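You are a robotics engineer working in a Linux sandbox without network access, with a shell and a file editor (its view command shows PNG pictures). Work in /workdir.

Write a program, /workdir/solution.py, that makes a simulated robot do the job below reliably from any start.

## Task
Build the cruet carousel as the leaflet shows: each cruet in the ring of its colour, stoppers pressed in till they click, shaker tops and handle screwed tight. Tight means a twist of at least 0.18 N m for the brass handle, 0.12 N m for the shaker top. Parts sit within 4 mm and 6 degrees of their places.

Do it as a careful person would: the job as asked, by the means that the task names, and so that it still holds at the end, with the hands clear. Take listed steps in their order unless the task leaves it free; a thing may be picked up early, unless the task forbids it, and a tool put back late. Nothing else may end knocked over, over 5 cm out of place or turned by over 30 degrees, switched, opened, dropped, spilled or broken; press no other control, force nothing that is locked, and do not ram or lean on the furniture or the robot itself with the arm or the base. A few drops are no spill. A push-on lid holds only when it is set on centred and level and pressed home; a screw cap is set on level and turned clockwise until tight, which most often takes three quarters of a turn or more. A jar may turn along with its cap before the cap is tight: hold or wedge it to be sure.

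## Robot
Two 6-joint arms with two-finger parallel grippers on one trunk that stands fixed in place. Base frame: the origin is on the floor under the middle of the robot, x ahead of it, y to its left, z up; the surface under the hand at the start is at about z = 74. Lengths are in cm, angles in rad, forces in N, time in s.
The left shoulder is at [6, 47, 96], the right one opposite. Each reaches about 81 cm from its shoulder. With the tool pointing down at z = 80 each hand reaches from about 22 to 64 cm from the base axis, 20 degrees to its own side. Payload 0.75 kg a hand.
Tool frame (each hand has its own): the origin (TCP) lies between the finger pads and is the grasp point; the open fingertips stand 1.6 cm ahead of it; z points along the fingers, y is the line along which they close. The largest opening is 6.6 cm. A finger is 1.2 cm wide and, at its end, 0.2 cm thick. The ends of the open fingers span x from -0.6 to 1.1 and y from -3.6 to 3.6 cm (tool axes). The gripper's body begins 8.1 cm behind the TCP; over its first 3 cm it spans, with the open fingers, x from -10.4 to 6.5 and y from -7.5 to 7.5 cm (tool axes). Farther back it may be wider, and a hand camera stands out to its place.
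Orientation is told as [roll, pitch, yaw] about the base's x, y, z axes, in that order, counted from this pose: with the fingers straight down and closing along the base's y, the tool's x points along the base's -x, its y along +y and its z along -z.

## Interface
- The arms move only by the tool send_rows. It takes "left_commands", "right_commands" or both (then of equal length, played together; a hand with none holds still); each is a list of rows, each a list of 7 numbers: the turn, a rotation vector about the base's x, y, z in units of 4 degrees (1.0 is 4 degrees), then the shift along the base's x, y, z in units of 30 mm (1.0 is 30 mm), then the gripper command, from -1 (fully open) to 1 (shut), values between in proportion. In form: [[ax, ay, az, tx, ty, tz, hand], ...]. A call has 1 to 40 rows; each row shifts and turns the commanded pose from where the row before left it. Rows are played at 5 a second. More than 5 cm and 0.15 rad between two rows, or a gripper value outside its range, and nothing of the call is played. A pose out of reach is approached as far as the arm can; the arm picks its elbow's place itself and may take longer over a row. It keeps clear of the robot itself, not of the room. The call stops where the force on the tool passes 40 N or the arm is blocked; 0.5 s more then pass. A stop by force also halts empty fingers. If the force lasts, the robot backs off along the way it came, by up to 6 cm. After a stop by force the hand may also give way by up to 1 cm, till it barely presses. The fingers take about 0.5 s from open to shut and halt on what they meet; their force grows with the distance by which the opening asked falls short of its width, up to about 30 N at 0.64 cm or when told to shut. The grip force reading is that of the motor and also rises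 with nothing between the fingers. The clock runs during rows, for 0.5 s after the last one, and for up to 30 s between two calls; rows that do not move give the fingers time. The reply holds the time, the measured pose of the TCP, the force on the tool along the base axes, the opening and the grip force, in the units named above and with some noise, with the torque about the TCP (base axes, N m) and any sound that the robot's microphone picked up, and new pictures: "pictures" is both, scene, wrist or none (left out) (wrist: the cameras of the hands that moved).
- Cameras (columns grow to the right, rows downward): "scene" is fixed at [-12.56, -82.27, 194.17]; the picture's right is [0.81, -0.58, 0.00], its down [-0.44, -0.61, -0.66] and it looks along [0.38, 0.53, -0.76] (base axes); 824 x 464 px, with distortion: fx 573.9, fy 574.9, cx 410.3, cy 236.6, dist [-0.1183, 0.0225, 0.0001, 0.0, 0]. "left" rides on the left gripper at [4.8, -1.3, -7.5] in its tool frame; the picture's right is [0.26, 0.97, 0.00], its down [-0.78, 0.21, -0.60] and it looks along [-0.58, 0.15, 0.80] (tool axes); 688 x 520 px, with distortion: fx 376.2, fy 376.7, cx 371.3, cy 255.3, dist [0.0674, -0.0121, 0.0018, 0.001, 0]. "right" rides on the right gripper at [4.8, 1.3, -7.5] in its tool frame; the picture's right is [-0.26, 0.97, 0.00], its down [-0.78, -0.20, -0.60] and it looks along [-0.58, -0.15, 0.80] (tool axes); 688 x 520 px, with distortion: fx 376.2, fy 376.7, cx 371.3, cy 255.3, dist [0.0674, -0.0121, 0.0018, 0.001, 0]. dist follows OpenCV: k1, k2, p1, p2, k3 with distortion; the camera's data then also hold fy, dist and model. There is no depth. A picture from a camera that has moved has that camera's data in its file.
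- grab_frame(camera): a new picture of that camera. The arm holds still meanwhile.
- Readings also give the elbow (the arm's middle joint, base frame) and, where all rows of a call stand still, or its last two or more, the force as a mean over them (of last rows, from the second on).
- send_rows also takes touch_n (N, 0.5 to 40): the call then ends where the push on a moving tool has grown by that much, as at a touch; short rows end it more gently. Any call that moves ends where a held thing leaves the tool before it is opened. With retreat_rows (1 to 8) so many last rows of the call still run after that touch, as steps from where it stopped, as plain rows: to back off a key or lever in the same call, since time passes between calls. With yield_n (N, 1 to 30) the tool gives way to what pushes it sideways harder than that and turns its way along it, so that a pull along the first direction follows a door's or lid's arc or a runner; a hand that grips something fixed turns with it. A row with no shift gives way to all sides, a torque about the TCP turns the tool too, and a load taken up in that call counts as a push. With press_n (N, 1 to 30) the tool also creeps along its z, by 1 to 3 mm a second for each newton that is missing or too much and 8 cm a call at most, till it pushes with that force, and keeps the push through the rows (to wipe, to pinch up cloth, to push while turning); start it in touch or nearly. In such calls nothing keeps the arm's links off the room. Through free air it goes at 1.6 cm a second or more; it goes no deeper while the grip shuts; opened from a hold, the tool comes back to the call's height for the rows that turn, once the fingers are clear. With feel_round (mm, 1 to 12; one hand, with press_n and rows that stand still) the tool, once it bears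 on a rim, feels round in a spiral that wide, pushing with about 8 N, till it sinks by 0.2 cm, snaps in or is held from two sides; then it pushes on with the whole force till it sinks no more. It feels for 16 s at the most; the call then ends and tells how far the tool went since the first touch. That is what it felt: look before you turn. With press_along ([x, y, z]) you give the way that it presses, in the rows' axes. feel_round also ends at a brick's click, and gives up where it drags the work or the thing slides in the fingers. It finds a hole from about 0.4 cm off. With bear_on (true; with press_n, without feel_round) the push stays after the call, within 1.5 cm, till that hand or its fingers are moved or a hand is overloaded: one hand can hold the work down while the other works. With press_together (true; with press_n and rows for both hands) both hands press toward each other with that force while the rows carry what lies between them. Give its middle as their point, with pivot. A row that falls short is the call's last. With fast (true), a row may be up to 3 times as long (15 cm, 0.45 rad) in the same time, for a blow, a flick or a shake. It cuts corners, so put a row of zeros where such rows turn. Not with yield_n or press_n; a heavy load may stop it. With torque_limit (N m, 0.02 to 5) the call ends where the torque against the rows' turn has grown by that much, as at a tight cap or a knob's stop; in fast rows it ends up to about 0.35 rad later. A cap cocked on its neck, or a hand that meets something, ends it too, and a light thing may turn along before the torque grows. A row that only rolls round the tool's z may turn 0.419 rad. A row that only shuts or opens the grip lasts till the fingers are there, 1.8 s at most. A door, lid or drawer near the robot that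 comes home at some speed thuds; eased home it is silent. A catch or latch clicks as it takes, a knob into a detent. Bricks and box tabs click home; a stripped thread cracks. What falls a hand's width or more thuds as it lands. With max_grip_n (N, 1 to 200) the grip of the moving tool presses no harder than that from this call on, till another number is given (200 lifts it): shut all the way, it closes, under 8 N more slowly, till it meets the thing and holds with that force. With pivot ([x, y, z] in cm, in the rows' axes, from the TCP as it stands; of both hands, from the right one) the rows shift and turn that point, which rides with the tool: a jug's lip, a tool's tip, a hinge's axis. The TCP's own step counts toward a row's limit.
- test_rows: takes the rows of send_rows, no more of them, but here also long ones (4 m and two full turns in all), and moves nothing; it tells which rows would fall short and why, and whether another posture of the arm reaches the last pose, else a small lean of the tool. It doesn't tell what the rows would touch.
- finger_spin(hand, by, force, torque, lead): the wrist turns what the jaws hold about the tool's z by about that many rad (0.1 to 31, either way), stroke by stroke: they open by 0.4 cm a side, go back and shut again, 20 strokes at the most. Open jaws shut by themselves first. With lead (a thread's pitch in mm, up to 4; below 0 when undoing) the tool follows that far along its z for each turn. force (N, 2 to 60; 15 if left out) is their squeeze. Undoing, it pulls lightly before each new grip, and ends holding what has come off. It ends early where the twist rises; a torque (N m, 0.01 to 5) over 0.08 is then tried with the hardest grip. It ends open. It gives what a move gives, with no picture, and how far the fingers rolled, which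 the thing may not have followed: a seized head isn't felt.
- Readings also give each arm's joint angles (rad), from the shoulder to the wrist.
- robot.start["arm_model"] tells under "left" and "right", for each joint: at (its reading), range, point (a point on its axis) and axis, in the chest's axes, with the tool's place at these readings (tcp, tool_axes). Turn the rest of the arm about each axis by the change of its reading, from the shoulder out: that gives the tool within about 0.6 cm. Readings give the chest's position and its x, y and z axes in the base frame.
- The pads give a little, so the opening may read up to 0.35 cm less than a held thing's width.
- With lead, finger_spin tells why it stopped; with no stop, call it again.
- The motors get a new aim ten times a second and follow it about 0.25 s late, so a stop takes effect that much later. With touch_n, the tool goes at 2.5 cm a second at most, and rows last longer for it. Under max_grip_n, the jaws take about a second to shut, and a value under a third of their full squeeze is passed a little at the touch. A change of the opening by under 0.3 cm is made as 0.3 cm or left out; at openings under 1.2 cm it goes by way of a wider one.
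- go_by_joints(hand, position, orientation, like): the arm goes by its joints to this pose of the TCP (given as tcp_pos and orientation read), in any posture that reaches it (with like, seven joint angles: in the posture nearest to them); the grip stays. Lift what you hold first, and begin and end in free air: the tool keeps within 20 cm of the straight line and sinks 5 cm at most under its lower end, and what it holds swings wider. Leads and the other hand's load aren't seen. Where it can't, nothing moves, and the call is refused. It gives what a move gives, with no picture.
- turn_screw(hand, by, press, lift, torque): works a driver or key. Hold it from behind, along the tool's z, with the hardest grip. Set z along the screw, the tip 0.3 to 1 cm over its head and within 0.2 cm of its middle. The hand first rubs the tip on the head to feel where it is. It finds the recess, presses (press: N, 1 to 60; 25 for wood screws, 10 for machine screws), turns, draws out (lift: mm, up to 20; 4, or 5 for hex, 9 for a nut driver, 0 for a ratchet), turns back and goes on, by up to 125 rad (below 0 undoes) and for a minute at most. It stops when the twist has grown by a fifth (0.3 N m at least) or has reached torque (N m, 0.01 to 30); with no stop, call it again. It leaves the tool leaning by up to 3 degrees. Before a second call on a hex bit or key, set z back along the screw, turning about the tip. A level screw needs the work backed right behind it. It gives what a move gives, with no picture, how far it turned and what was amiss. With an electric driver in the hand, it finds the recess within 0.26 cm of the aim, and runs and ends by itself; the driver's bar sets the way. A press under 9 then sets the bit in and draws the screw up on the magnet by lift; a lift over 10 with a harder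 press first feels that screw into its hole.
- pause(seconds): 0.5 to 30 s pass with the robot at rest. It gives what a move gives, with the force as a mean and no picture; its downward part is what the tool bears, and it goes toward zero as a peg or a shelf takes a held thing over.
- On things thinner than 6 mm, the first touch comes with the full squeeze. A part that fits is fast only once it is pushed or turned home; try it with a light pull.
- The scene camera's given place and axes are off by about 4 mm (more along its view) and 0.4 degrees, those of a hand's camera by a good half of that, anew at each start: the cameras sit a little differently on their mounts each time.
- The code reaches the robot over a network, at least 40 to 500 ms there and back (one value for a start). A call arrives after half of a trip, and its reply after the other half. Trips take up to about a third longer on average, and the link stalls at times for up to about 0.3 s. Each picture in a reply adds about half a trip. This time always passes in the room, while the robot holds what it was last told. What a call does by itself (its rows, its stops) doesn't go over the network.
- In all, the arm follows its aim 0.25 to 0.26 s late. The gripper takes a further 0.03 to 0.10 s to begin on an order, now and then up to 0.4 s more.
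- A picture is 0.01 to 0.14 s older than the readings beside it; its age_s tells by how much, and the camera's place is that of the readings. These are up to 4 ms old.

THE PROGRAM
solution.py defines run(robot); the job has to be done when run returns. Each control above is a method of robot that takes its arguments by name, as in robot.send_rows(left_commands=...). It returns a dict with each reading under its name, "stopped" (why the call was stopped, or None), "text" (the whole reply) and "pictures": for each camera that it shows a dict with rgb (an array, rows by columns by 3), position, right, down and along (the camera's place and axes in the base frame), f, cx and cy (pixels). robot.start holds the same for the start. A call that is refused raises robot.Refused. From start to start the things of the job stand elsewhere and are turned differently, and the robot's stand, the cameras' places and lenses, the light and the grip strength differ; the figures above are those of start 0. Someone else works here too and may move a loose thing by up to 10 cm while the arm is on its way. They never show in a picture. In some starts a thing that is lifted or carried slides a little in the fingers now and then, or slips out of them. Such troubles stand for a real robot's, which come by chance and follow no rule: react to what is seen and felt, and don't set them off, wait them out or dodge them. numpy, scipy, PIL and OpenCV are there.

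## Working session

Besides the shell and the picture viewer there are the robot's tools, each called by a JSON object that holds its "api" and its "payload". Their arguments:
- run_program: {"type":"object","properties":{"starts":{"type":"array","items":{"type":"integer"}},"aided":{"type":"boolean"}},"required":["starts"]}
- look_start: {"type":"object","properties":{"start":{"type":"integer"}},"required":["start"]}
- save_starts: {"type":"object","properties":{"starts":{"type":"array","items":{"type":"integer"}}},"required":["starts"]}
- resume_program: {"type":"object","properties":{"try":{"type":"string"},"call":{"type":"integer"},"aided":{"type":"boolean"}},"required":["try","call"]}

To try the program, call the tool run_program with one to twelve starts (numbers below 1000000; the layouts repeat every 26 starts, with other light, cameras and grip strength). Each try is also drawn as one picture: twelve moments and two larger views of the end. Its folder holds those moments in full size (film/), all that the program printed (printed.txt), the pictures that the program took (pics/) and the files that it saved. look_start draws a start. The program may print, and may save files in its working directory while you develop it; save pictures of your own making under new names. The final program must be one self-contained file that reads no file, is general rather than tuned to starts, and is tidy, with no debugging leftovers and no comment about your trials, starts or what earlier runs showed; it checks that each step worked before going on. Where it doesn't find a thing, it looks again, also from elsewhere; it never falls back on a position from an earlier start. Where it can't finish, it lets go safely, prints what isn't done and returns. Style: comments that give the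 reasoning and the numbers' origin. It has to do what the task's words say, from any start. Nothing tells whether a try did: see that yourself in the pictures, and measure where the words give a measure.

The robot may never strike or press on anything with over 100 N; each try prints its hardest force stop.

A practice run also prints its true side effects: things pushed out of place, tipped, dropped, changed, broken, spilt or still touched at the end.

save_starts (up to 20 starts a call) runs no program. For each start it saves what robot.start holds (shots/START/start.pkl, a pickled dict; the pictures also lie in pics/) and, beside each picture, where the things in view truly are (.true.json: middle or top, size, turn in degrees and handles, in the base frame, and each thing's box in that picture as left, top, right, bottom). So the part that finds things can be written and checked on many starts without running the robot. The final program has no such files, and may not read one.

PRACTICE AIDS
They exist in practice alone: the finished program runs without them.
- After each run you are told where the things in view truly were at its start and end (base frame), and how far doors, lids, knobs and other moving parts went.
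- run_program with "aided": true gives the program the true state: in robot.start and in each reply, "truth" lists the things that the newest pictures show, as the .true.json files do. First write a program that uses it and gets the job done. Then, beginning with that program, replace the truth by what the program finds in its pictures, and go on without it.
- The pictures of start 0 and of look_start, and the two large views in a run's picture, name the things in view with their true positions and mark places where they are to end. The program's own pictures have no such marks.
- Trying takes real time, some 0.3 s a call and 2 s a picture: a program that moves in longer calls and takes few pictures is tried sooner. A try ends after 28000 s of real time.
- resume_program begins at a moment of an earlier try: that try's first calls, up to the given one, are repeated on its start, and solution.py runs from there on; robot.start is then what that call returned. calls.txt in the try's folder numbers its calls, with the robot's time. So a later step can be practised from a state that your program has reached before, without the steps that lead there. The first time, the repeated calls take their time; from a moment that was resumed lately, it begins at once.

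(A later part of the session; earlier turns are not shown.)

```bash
                arm.push(arm.holding_at(seat.place(seat.lowest) + aside, R), pace=0.6)
                return
        raise Trouble("the %s does not go in" % arm.held.kind)

    def measure(self, views, thing, seat):
        """Finds a part that should be at its seat, by itself; tells whether it shows there."""
        things = self.bench.things
        thing.pose = Pose(seat.place(seat.proud), turn(UP * math.atan2(thing.pose.R[1, 0], thing.pose.R[0, 0])))
        if len(thing.pieces) > 1:
            find_spin(thing, views)
        if thing.kind != "ball":
            scan([thing], np.outer(np.arange(-0.1, seat.catches[-1] + 0.3, 0.04) - seat.proud, [0, 0, 1, 0, 0, 0]), views, things)
        spread = (0.1, 0.1, 0, 0, 0, 0) if thing.kind == "ball" else (0.15, 0.15, 0.15, 0.03, 0.03, 0.03)
        return fit([([thing], spread)], views, things, (5, 3, 2, 2), views[0])[thing] > SEEN

    def mount(self, thing, seat, plan):
        """Takes a part to its seat, and makes sure that it stays there."""
        arm = plan.arm
        self.pick(thing, plan)
        try:
            self.insert(arm, seat, (plan.put @ plan.grip).R)
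        except Slipped:  # right over its seat, it may have fallen in
            if np.linalg.norm((arm.held_pose().p - seat.place())[:2]) > 1.0:
                raise
        self.let_go(arm)
        views = self.bench.views(arm)
        self.carousel.see(views)
        if not self.measure(views, thing, seat):
            self.scout.miss(thing)
        elif seat.holds(thing):
            return self.carousel.add(thing, seat)
        raise Trouble("the %s is not in its seat" % thing.kind)

    def free_spots(self, thing):
        """The roomiest places on the trays for a part, preferring those near it and near a shoulder."""
        bench = self.bench
        grid = np.array([(x, y, 0.0) for x in np.arange(-14, 15.0) for y in np.arange(-13, 14.0)])
        spots = np.concatenate([tray.pose.apply(grid) for tray in bench.trays])
        spots[:, 2] = TRAY
        posts = bench.posts(thing)
        posts = posts[posts[:, 3] > TRAY + 0.2]
        room = (np.linalg.norm(spots[:, None, :2] - posts[:, :2], axis=2) - posts[:, 2]).min(axis=1) - thing.radius
        far = np.min([arm.distance(spots) for arm in bench.arms], axis=0)
        merit = np.minimum(room, 4.0) - 0.04 * thing.away(spots) - 0.1 * np.abs(far - 46.0) - 100.0 * (room < 0.3)
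        return spots[np.argsort(-merit)[[0, 4, 12]]]

    def put_down(self, arm, frame, R):
        """Sets the held part down in a frame, with the hand's axes near R, and looks where it has come to rest."""
        bench, thing, axis = self.bench, arm.held, frame.R[:, 2]
        bench.make_way(arm, frame.p)
        bench.observer = None
        bench.travel(arm, arm.within_reach(bench.clear_above(arm, arm.holding_at(frame.p, R, axis), 2.0)))
        self.look(arm)
        arm.approach(arm.holding_at(frame.p + UP * 0.6, R, axis), pace=1.2)
        arm.push(arm.holding_at(frame.p - UP * 0.2, R, axis), pace=0.3)
        self.let_go(arm)
        thing.pose = Pose([*thing.pose.p[:2], frame.p[2]], frame.R)
        self.sight(thing, [arm.look()])

    def put_back(self, arm):
        """Returns the held part to a tray, the way up that it is."""
        thing, pose = arm.held, arm.pose()
        self.bench.rise(arm)
        thing.pose = pose @ arm.hold
        rest = min(rests(thing.kind), key=lambda r: abs(r.tilt() - thing.pose.tilt()))
        frames = [Pose(spot, turn(UP * yaw)) @ rest for spot in self.free_spots(thing) for yaw in np.arange(24) * math.pi / 12]
        # In the frame of its rest the hand stays as level as it is now.
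        x, y, _ = thing.pose.R[:, 0 if thing.upright() else 2]
        grip = (Pose(thing.pose.p, turn(UP * math.atan2(y, x)) @ rest.R)).inverse() @ pose
        _, frame = best_stance(arm, frames, grip, arm.opening + RELEASE, self.bench.posts(), None, 3.0)
        if frame is None:
            raise Trouble("there is no place for the %s" % thing.kind)
        self.put_down(arm, frame, (frame @ grip).R)

    def stand_up(self, thing):
        """Sets a lying part upright. Where the hand has no room for that, it first lays it down elsewhere."""
        spots = self.free_spots(thing)
        plan = self.bench.plan(thing, [frame for spot in spots for frame in upright_frames(spot)], 3.0)
        if not plan.sound():
            rest = min(rests(thing.kind), key=lambda r: abs(r.tilt() - thing.pose.tilt()))
            axes = [turn(UP * yaw) @ rest.R[:, 2] for yaw in np.arange(12) * math.pi / 6]
            plan = self.bench.plan(thing, [f for axis in axes for f in lying_frames(spots[0] + rest.p, axis)], 3.0)
        if not plan.sound():
            raise Trouble("the lying %s can't be gripped" % thing.kind)
        self.pick(thing, plan)
        self.put_down(plan.arm, plan.put, (plan.put @ plan.grip).R)
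E
cat > src/m_turn.py <<'E'


# For the two threads: the pitch (cm), how hard the part is pressed while it turns (N; the push wedges a
# shaker in its ring, which else would spin along), and the twist that the task asks for (N m).
THREADS = {"handle": (0.14, 2.0, 0.18), "top": (0.35, 10.0, 0.12)}
STEP = 0.1  # rad between the poses of a turning hand


class Stroke:
    """One grip's worth of turning: the hand's pose at its start, and the angle about centre that it can go."""

    def __init__(self, merit=-math.inf, arm=None, thing=None, start=None, centre=None, angle=0.0):
        self.merit, self.arm, self.thing, self.start, self.centre, self.angle = merit, arm, thing, start, centre, angle

    def poses(self):
        return [swung(self.start, self.centre, a) for a in np.linspace(0, self.angle, round(abs(self.angle) / STEP) + 1)]


class Turner(Hands):
    """Work on parts that are mounted: dragging, turning, screwing and pressing."""

    def take_hold(self, arm, thing, poses, opening):
        """Grips a mounted part with the hand at the first of the poses, as far as a new look does not shift it."""
        before = thing.pose.p
        self.bench.watch(arm, thing.middle(), poses[::6] + poses[-1:])
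        arm.ask_opening(opening)
        self.hover(arm, poses[0])
        self.see_carousel(self.bench.views(arm))
        shift = (thing.pose.p - before) * [1, 1, 0]
        self.close_on(arm, thing.kind, poses[0].shifted(shift))
        return shift

    def drag(self, place):
        """Slides the bare foot over the table by its spindle."""
        foot = self.carousel.foot
        plan = self.bench.plan(foot, upright_frames(place), 6.0)
        if not plan.sound():
            raise Trouble("the foot is out of reach")
        arm, start, end = plan.arm, plan.take @ plan.grip, plan.put @ plan.grip
        start = start.shifted(self.take_hold(arm, foot, [start, end], open_for("foot")))
        hold, twist = arm.pose().inverse() @ foot.pose, start.twist_to(end)
        shares = np.linspace(0, 1, int(np.linalg.norm(twist[:3]) / 0.7) + 2)
        # It slides at about 17 N, of which the joints' friction gives 7.
        arm.bear([start.moved(twist * share) for share in shares], 10.0 * unit(twist[:3]))
        arm.relax()
        foot.pose.p = (arm.pose() @ hold).p
        self.carousel.arrange()
        self.let_go(arm)
        self.see_carousel(self.bench.views(arm))

    def spin_stroke(self, angle):
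        """The best grip, on the rotor's hub or on a cruet, for spinning the rotor by as much of angle as can be."""
        bench, centre, best = self.bench, self.carousel.foot.pose.p, Stroke()
        angles = np.linspace(0, angle, round(abs(angle) / STEP) + 1)
        for thing in [part for part in self.carousel.seats if part is self.carousel.rotor or part.kind in CRUETS]:
            posts, own = bench.posts(thing), thing.posts()
            for lean, arm in itertools.product((0.0, 0.15, 0.3, 0.45, 0.6), bench.arms):
                grip = grip_pose(thing.kind, lean)
                for start in [frame @ grip for frame in upright_frames(thing.pose.p)]:
                    reached = [*itertools.takewhile(lambda a: arm.reach_left(swung(start, centre, a).shifted(UP * 4.0)) > 0.3, angles)]
                    merit = abs(reached[-1]) - 1.5 * lean if reached else -math.inf
                    if merit > best.merit + 0.01 and arm.turns_through([swung(start, centre, a) for a in reached]):
                        clear = hand_gap(start, open_for(thing.kind), posts, own)
                        merit += min(0.0, 3.0 * (clear - 0.7))
                        if merit > best.merit and clear > 0.4:
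                            best = Stroke(merit, arm, thing, start, centre, reached[-1])
        return best

    def bring_round(self, seat, arm):
        """Spins the rotor till a seat faces an arm."""
        for _ in range(5):
            angle = self.carousel.spin_to_face(seat.place(), arm)
            stroke = self.spin_stroke(angle) if abs(angle) > 0.35 else Stroke()
            if abs(stroke.angle) < 0.25:
                return
            poses = stroke.poses()
            stroke.start = stroke.start.shifted(self.take_hold(stroke.arm, stroke.thing, poses, open_for(stroke.thing.kind)))
            stroke.centre = self.carousel.foot.pose.p
            stroke.arm.follow(stroke.poses())
            self.carousel.arrange(stroke.angle)
            self.let_go(stroke.arm)
            self.see_carousel(self.bench.views(stroke.arm))

    def screw_stroke(self, thing):
        """The longest clockwise stroke with the least lean."""
        bench, best = self.bench, Stroke()
        posts, own, opening = bench.posts(thing), thing.posts(), GRIPS[thing.kind][0] + RELEASE
        for lean, arm in itertools.product((0.0, 0.1, 0.2, 0.3, 0.45, 0.6), bench.arms):
            grip = grip_pose(thing.kind, lean, 0.05)  # on the wrist's own axis, which then does nearly all the turning
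            poses = [Pose(thing.pose.p, turn(UP * (arm.bearing(thing.pose.p) - STEP * k))) @ grip for k in range(-28, 29)]
            free = [arm.reach_left(pose.shifted(UP * 2.0)) > 0.3 and arm.joints_for(pose) is not None
                    and hand_gap(pose, opening, posts, own) > 0.4 for pose in poses]
            for ok, run in itertools.groupby(zip(free, poses), lambda pair: pair[0]):
                run = [pose for _, pose in run]
                merit = min(STEP * len(run), 3.0) + 0.002 * len(run) - 3.0 * lean + 0.02 * min(arm.reach_left(run[0]), 5.0)
                if ok and len(run) > 5 and merit > best.merit:
                    best = Stroke(merit, arm, thing, run[0], thing.pose.p, -STEP * (len(run) - 1))
        return best

    def screw(self, thing):
        """Turns a part down its thread, stroke by stroke, till it is tight."""
        seat, stroke = self.carousel.seats[thing], self.screw_stroke(thing)
        arm, opening = stroke.arm, GRIPS[thing.kind][0] + RELEASE
        if arm is None:
            raise Trouble("there is no room to turn the %s" % thing.kind)
        wrench, origin = Wrench(arm, *THREADS[thing.kind]), stroke.centre
        self.bench.watch(arm, thing.middle(), stroke.poses()[::6])
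        arm.ask_opening(opening)
        self.hover(arm, stroke.start)
        # Twice the turns that the thread has are ample.
        for count in range(int(4 * math.pi * FITS[thing.kind][2] / wrench.pitch / -stroke.angle) + 5):
            views = self.bench.views(arm)
            self.see_carousel(views)
            if not (self.measure(views, thing, seat) and seat.holds(thing)):
                raise Trouble("the %s has come off its thread" % thing.kind)
            seat.proud = max(0.0, thing.pose.p[2] - seat.place()[2])
            if wrench.tight:
                break
            poses = [pose.shifted(thing.pose.p - origin) for pose in stroke.poses()]
            if count:
                arm.follow(poses[::-1])
            self.close_on(arm, thing.kind, poses[0])
            wrench.turn(poses)
            arm.relax()
            arm.set_opening(opening)
        self.bench.rise(arm)
        if not wrench.tight or seat.proud > 0.2:
            raise Trouble("the %s does not screw down" % thing.kind)
        seat.proud = 0.0

    def press(self, thing):
        """Presses a stopper in with the tips of the shut fingers, harder and harder till it clicks."""
        bench, best = self.bench, (-math.inf, None, None)
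        for lean, arm in itertools.product((0.0, 0.15, 0.3, 0.45, 0.6), bench.arms):
            R = attitude(0.0, lean)
            grip = Pose(UP * thing.height - R @ [PAD_X + min(3.0 * lean, 0.6), 0.0, TIP_Z], R)  # a leaning tip bears on its corner
            merit, frame = best_stance(arm, upright_frames(thing.pose.p), grip, 0.0, bench.posts(thing), None, 3.0)
            if merit - lean > best[0]:
                best = (merit - lean, arm, Pose(np.zeros(3), frame.R) @ grip)
        _, arm, tips = best
        if arm is None:
            raise Trouble("the stopper is out of reach")
        bench.watch(arm, thing.middle(), [tips.shifted(thing.pose.p)])
        self.hover(arm, tips.shifted(thing.pose.p))
        views, seat = bench.views(arm), self.carousel.seats[thing]
        self.see_carousel(views)
        if not (self.measure(views, thing, seat) and seat.holds(thing)):
            raise Trouble("the stopper is not in its bottle")
        arm.shut(30)
        goal = tips.shifted(thing.pose.p)
        self.line_up(arm, goal.shifted(UP * 0.4), 0.15, goal.inverse() @ thing.pose)
        for force in (10.0, 15.0, 20.0, 25.0):
            if bench.link.snaps > self.snaps or arm.bear([goal], -UP * force):
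                break
        arm.relax()
        bench.rise(arm)
        if bench.link.snaps == self.snaps:
            raise Trouble("the stopper does not click")
        seat.proud = 0.0


class Wrench:
    """Turns a gripped part clockwise and feels when it is tight.

    A thread runs free, is stiff for its last 30 degrees or so, and then stops dead.
    """

    def __init__(self, arm, pitch, push, twist):
        self.arm, self.pitch, self.push, self.twist = arm, pitch, push, twist
        self.friction = [0.06]  # what the wrist reads while the thread runs free
        self.stiff = 0.0  # the angle turned at the full twist
        self.tight = False

    def felt(self):
        """The twist about the upright, from the last joint alone: the others' friction is far larger."""
        axis = self.arm.read_pose().R[:, 2]
        return float(np.dot(self.arm.reading("ft_torque"), axis) / axis[2])

    def turn(self, poses):
        arm, done, careful = self.arm, 0, 0
        top = arm.pose().p[2]
        poses = [Pose([*pose.p[:2], top - self.pitch * STEP * k / (2 * math.pi)], pose.R) for k, pose in enumerate(poses)]
        while done < len(poses) - 1 and not self.tight:
            if careful or self.stiff:
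                done, careful = done + 1, max(careful - 1, 0)
                arm.bear([poses[done]], -UP * self.push)
                twist = self.felt() - np.median(self.friction)
                self.stiff += STEP * (twist > self.twist + 0.02)
                self.tight = self.stiff > 0.8 or (self.stiff > 0.15 and twist > self.twist + 0.14)
            elif arm.bear(poses[done:], -UP * self.push, torque_limit=0.13):
                R = arm.pose().R
                done, careful = int(np.argmin([np.linalg.norm(pose.R - R) for pose in poses])), 5
            else:
                done = len(poses)
                self.friction.append(self.felt())
E
cat > src/z_run.py <<'E'


class Job(Turner):
    """The leaflet's steps, each checked, and tried again after putting right what went wrong."""

    def __init__(self, robot):
        bench = Bench(Link(robot))
        super().__init__(bench, Scout(bench), None)
        self.snaps = 0

    def loose(self, kind):
        return [thing for thing in self.bench.things if thing.kind == kind and thing not in self.carousel.seats]

    def place_foot(self):
        """Draws the foot to where both arms can work on it, clear of the trays and of what lies about."""
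        bench = self.bench
        foot, = [thing for thing in bench.things if thing.kind == "foot"]
        self.carousel = Carousel(bench, foot)
        # The table ends 3.6 cm before the trays, and the arms' plate needs some distance.
        front = max(32.0, min(tray.border(1.0)[0][:, 0].min() for tray in bench.trays) + 5.5)
        places = np.array([(x, y, TABLE) for x in np.arange(front, 64.0, 0.5) for y in np.arange(-20.0, 20.0, 0.5)])
        ways = foot.pose.p + np.linspace(0.3, 1.0, 4)[:, None, None] * (places - foot.pose.p)
        room = np.min([tray.outside(ways).min(axis=0) - foot.radius - 0.3 for tray in bench.trays]
                      + [thing.away(ways).min(axis=0) - thing.radius - foot.radius - 1.0 for thing in bench.things if thing is not foot], axis=0)

        def cost(points):
            left, right = (arm.distance(points) for arm in bench.arms)
            # The right arm has most to do; and whichever is nearer should reach the handle without a lean.
            return np.maximum(left, right + 1.0) + 0.3 * np.maximum(np.minimum(left, right), 54.0)

        costs = cost(places) + 0.1 * foot.away(places) + 5.0 * np.maximum(1.5 - room, 0.0)
        if costs.min() < cost(foot.pose.p) - 2.0:
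            self.drag(places[costs.argmin()])

    def best_plan(self, thing, seat):
        return self.bench.plan(thing, upright_frames(seat.place(max(seat.lowest, 0.0))), seat.catches[0] + 2.5)

    def fit_one(self, *kinds):
        """Mounts whichever part of these kinds is easiest just now."""
        carousel, options = self.carousel, []
        for kind in kinds:
            for thing, seat in itertools.product(self.loose(kind), carousel.open_seats(kind)):
                if seat.holds(thing):  # it has fallen into place
                    return carousel.add(thing, seat)
            for thing in sorted(self.loose(kind), key=lambda t: (not t.upright(), t.away(carousel.foot.pose.p)))[:1]:
                for _ in range(2):
                    if not thing.upright():
                        self.stand_up(thing)
                options += [(self.best_plan(thing, seat), thing, seat) for seat in carousel.open_seats(kind)]
        plan, thing, seat = max(options, key=lambda option: option[0].merit)
        if carousel.foot.away(seat.place()) > 1.0:
            # Spin the rotor first where that makes the work a good deal easier.
            arm = plan.arm or min(self.bench.arms, key=lambda a: a.distance(thing.middle()))
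            angle = carousel.spin_to_face(seat.place(), arm)
            carousel.arrange(angle)
            gain = self.best_plan(thing, seat).merit - max(plan.merit, -10.0)
            carousel.arrange(-angle)
            if gain > 0.35:
                self.bring_round(seat, arm)
                plan = self.best_plan(thing, seat)
        if not plan.sound():
            raise Trouble("there is no clear grip for the %s" % thing.kind)
        self.mount(thing, seat, plan)

    def fasten(self):
        """Screws down or presses in the part that was mounted last."""
        thing, seat = list(self.carousel.seats.items())[-1]
        if thing.kind == "stopper":
            self.press(thing)
            self.snaps = self.bench.link.snaps
            return
        if thing.kind == "top" and self.screw_stroke(thing).merit < 2.0:
            self.bring_round(seat, min(self.bench.arms, key=lambda a: a.distance(self.carousel.foot.pose.p)))
        self.screw(thing)

    def read_rings(self):
        views = self.scout.views_around(self.carousel.foot.pose.p, [(0, 0), (0, 0)], 26.0)
        self.see_carousel(views)
        self.carousel.read_rings(views)

    def inspect(self):
        """A last look at each part, from two sides."""
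        views = self.scout.views_around(self.carousel.foot.pose.p, [(0, 0), (0, 0), (0, 0)], 30.0)
        self.see_carousel(views)
        astray = [thing.kind for thing, seat in self.carousel.seats.items()
                  if not (self.measure(views, thing, seat) and seat.holds(thing))]
        if astray:
            raise Trouble("not seen in place: " + ", ".join(astray))

    def steps(self):
        fit_one, fasten = self.fit_one, self.fasten
        return ([("find the parts", self.scout.take_stock), ("place the foot", self.place_foot), ("cage", fit_one, "cage")]
                + [("ball", fit_one, "ball")] * 6
                + [(kind, fit_one, kind) for kind in ("platter", "collar", "handle")]
                + [("screw the handle tight", fasten), ("read the rings' colours", self.read_rings)]
                + [("cruet", fit_one, *CRUETS)] * 5 + [("chilli lid", fit_one, "lid")]
                + [("stopper", fit_one, "stopper"), ("press the stopper in", fasten)] * 2
                + [("shaker top", fit_one, "top"), ("screw the top tight", fasten)] * 2
                + [("final check", self.inspect)])

    def free_hands(self):
        """After trouble: sets down what a hand holds, or notes what it has lost, and lifts both clear."""
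        for arm in self.bench.arms:
            if arm.held and arm.has_lost():
                arm.held.pose = arm.held_pose()
                self.scout.miss(arm.held)
                arm.held = None
            if arm.held:
                self.put_back(arm)
            else:
                self.let_go(arm)

    def attempt(self, action, *arguments):
        """Does one step, with up to four more tries after trouble."""
        for tries_left in range(4, -1, -1):
            try:
                if tries_left < 4:
                    self.free_hands()
                self.scout.find_missing()
                return action(*arguments)
            except Trouble as trouble:
                if not tries_left:
                    raise
                print("Trying again, since %s." % trouble)

    def clear_hands(self):
        for action in (self.free_hands, *[lambda arm=arm: self.bench.park(arm) for arm in self.bench.arms]):
            try:
                action()
            except Trouble as trouble:
                print("While clearing the hands: %s." % trouble)


def run(robot):
    job = Job(robot)
    steps = job.steps()
    try:
        while steps:
            job.attempt(*steps[0][1:])
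            del steps[0]
        print("The carousel is built.")
    except Trouble as trouble:
        print("Stopped, since %s. Not done: %s." % (trouble, "; ".join(step[0] for step in steps)))
    finally:
        job.clear_hands()
E
python3 - <<'E'
def sub(p,a,b,n=1):
    p='/workdir/src/'+p; s=open(p).read(); assert a in s,(p,a); open(p,'w').write(s.replace(a,b) if n==0 else s.replace(a,b,n))
sub('a_kin.py','UP = np.array([0.0, 0.0, 1.0])','X_AXIS, Y_AXIS, UP = np.eye(3)')
sub('g_arm.py','''def row(twist''','''class Slipped(Trouble):
    """A part has left the hand."""


def row(twist''')
sub('g_arm.py','''keeps the newest readings and the sounds since they were last asked for."""''','''keeps the newest readings and counts the snaps that are heard."""''')
sub('g_arm.py','self.sounds = []','self.snaps = 0')
sub('g_arm.py','''        self.sounds += [line for line in answer["text"].splitlines() if line.startswith("heard")]
        return answer

    def heard(self, *words):
        sounds, self.sounds = self.sounds, []
        return any(word in sound for word in words for sound in sounds)
''','''        self.snaps += any(line.startswith("heard") and ("snap" in line or "click" in line) for line in answer["text"].splitlines())
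        return answer
''')
sub('g_arm.py','''        if self.held and (self.opening < self.width - 0.7 or "left the" in (stopped or "")):
            raise Trouble("the %s slipped out of the hand" % self.held.kind)
        return stopped
''','''        if self.held and stopped:
            self.link.send({self: self.still(2)})  # gives empty fingers the time to shut
        if self.held and self.has_lost():
            raise Slipped("the %s slipped out of the hand" % self.held.kind)
        return stopped

    def has_lost(self):
        return self.opening < self.width - 0.7

    def follow(self, poses):
        """Goes to the first of some poses that lie close together, and on through the others, a row each."""
        path = [self.must_reach(pose) for pose in poses]
        stopped = self.play(self.rows_for(self.way(self.joints(), path[0], 0.5) + path[1:]))
        if stopped:
            raise Trouble(stopped)
''')
sub('g_arm.py','''    def must_reach(self, pose):''','''    def turns_through(self, poses):
        """Whether the hand can go through these poses without a joint meeting its limit."""
        path = [self.joints_for(pose) for pose in poses[::4] + poses[-1:]]
        return all(q is not None for q in path) and np.abs(np.diff(path, axis=0)).max() < 1.5

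    def must_reach(self, pose):''')
sub('g_arm.py','''    def facing(self''','''    def shut(self, force):
        self.grip = 1.0
        self.link.send({self: self.still(1)}, max_grip_n=force)

    def facing(self''')
sub('g_arm.py','''    def holding_at(self, point, R):
        """The pose nearest to the axes R at which the held part stands upright at point."""
        axis = R @ self.hold.R[:, 2]
        tip = np.cross(axis, UP)
        R = turn(unit(tip) * math.atan2(np.linalg.norm(tip), axis[2])) @ R
''','''    def holding_at(self, point, R, axis=UP):
        """The pose nearest to the axes R at which the held part is at point, along axis."""
        own = R @ self.hold.R[:, 2]
        tip = np.cross(own, axis)
        R = turn(unit(tip) * math.atan2(np.linalg.norm(tip), own @ axis)) @ R
''')
sub('l_hands.py','''    def line_up(self, arm, goal, tolerance):
        """Comes to goal again and again till friction happens to leave the part close enough above its place."""
        for count in range(2, 9):
            arm.approach(goal, pace=1.5)
            if np.linalg.norm((arm.held_pose().p - goal.apply(arm.hold.p))[:2]) < tolerance:
                break
            # Chance and a steady error both play in: aim off by a shrinking share of each miss.
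            arm.strain = (1 - 1 / count) * (arm.aim - arm.joints())

''','')
sub('g_arm.py','''    def push(self''','''    def line_up(self, goal, tolerance):
        """Approaches goal again and again, till friction leaves the held part or the fingertips close enough to it."""
        point = self.hold.p if self.held else UP * TIP_Z
        for count in range(2, 9):
            self.approach(goal, pace=1.5)
            if np.linalg.norm((self.pose().apply(point) - goal.apply(point))[:2]) < tolerance:
                break
            # Chance and a steady error both play in: aim off by a shrinking share of each miss.
            self.strain = (1 - 1 / count) * (self.aim - self.joints())

    def push(self''')
sub('g_arm.py','def approach(self, goal, via=(), pace=4.0):','def approach(self, goal, pace):')
sub('g_arm.py','self.path_through([self.must_reach(pose) for pose in via] + [q - run], pace)','self.path_through([q - run], pace)')
sub('l_hands.py','self.line_up(arm, arm.holding_at','arm.line_up(arm.holding_at')
sub('m_turn.py','self.line_up(arm, goal.shifted(UP * 0.4), 0.15, goal.inverse() @ thing.pose)','arm.line_up(goal.shifted(UP * 0.4), 0.15)')
sub('l_hands.py','''OVER_TRAYS = TRAY + 9.0 + TIP_Z  # at this height the fingertips pass over the tallest loose part\n''','')
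sub('l_hands.py','''            self.scout.lost_carousel = True\n''','')
sub('i_work.py','''class Bench:''','''OVER_TRAYS = TRAY + 9.0 + TIP_Z  # with the tool this high, the fingertips pass over the tallest loose part


class Bench:''')
sub('i_work.py','''        for rise in np.arange(0.0, 30.0, 1.5):
            level = min(end.p[2] for end in ends) + rise
''','''        lowest = min(end.p[2] for end in ends)
        # Someone may have moved a part: the empty hand keeps above them all.
        for level in np.arange(lowest if arm.held else max(lowest, OVER_TRAYS), 112.0, 1.5):
''')
sub('i_work.py','''        for level in np.arange(lowest if arm.held else max(lowest, OVER_TRAYS), 112.0, 1.5):''','''        for level in (lowest if arm.held else max(lowest, OVER_TRAYS)) + np.arange(0.0, 30.0, 1.5):''')
sub('j_scout.py','''        self.bench = bench
''','''        self.bench = bench
        self.missing = []  # (kind, where it was last seen)
''')
sub('j_scout.py','''    def seek(self, kind, near=None):
        """Finds a part that is missing."""
        for chart in self.searches(near):
            for thing in self.spot(chart, kind, 1, on_decks=True):
                return thing
        raise Trouble("a %s can't be found" % kind)
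''','''    def miss(self, thing):
        self.bench.things.remove(thing)
        self.missing.append((thing.kind, thing.middle()))

    def find_missing(self):
        while self.missing:
            kind, near = self.missing[0]
            if not any(self.spot(chart, kind, 1, on_decks=True) for chart in self.searches(near)):
                raise Trouble("a %s can't be found" % kind)
            del self.missing[0]
''')
sub('j_scout.py','''            fit([([thing], (0.1, 0.1, 0, 0, 0, 0.02))], views, bench.things, (2,))
        return views
''','''            fit([([thing], (0.1, 0.1, 0, 0, 0, 0.02))], views, bench.things, (2,))
        kinds = [thing.kind for thing in bench.things]
        self.missing = [(kind, None) for kind, count in COUNTS.items() for _ in range(count - kinds.count(kind))]
''')
sub('j_scout.py','''"""Calibrates the arms and notes what is on the table; returns the views that this took."""''','''"""Calibrates the arms and notes what is on the table."""''')
sub('j_scout.py','''        for chain in chains:
            pixels''','''        bench.forget()
        for chain in chains:
            pixels''')
sub('i_work.py','''        self.things, self.trays = [], []
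''','''        self.observer = None
        self.forget()

    def forget(self):
        self.things, self.trays = [], []
''')
sub('i_work.py','''1000.0, 83.5]])
        self.observer = None
''','''1000.0, 83.5]])
''')
E
echo ok
```

```text
ok
```

```bash
cd /workdir; ls; wc -l src/*; cat dev/build.sh; ls runs | tail -30
```

```text
__pycache__
dev
pics
runs
shots
solution.py
src
start0
v
   155 src/a_kin.py
   144 src/b_view.py
    95 src/c_calib.py
   291 src/d_shape.py
    60 src/e_parts.py
   255 src/f_find.py
   283 src/g_arm.py
   116 src/h_plan.py
   155 src/i_work.py
   169 src/j_scout.py
   112 src/k_carousel.py
   202 src/l_hands.py
   195 src/m_turn.py
   145 src/z_run.py
  2377 total
#!/bin/bash
cd /workdir; cat src/[a-y]_*.py > dev/lib.py; cat dev/lib.py ${1:-src/z_run.py} > solution.py
006_start0
007_start0
008_start0
008_start9
009_start0
009_start1
009_start10
009_start18
009_start19
009_start20
009_start24
009_start3
009_start4
009_start9
010_start1
011_start1
012_start1
013_start1
014_start1
015_start1
016_start1
017_start1
018_start1
019_start1
020_start1
020_start24
021_start1
022_start1
023_start1
024_start1
```

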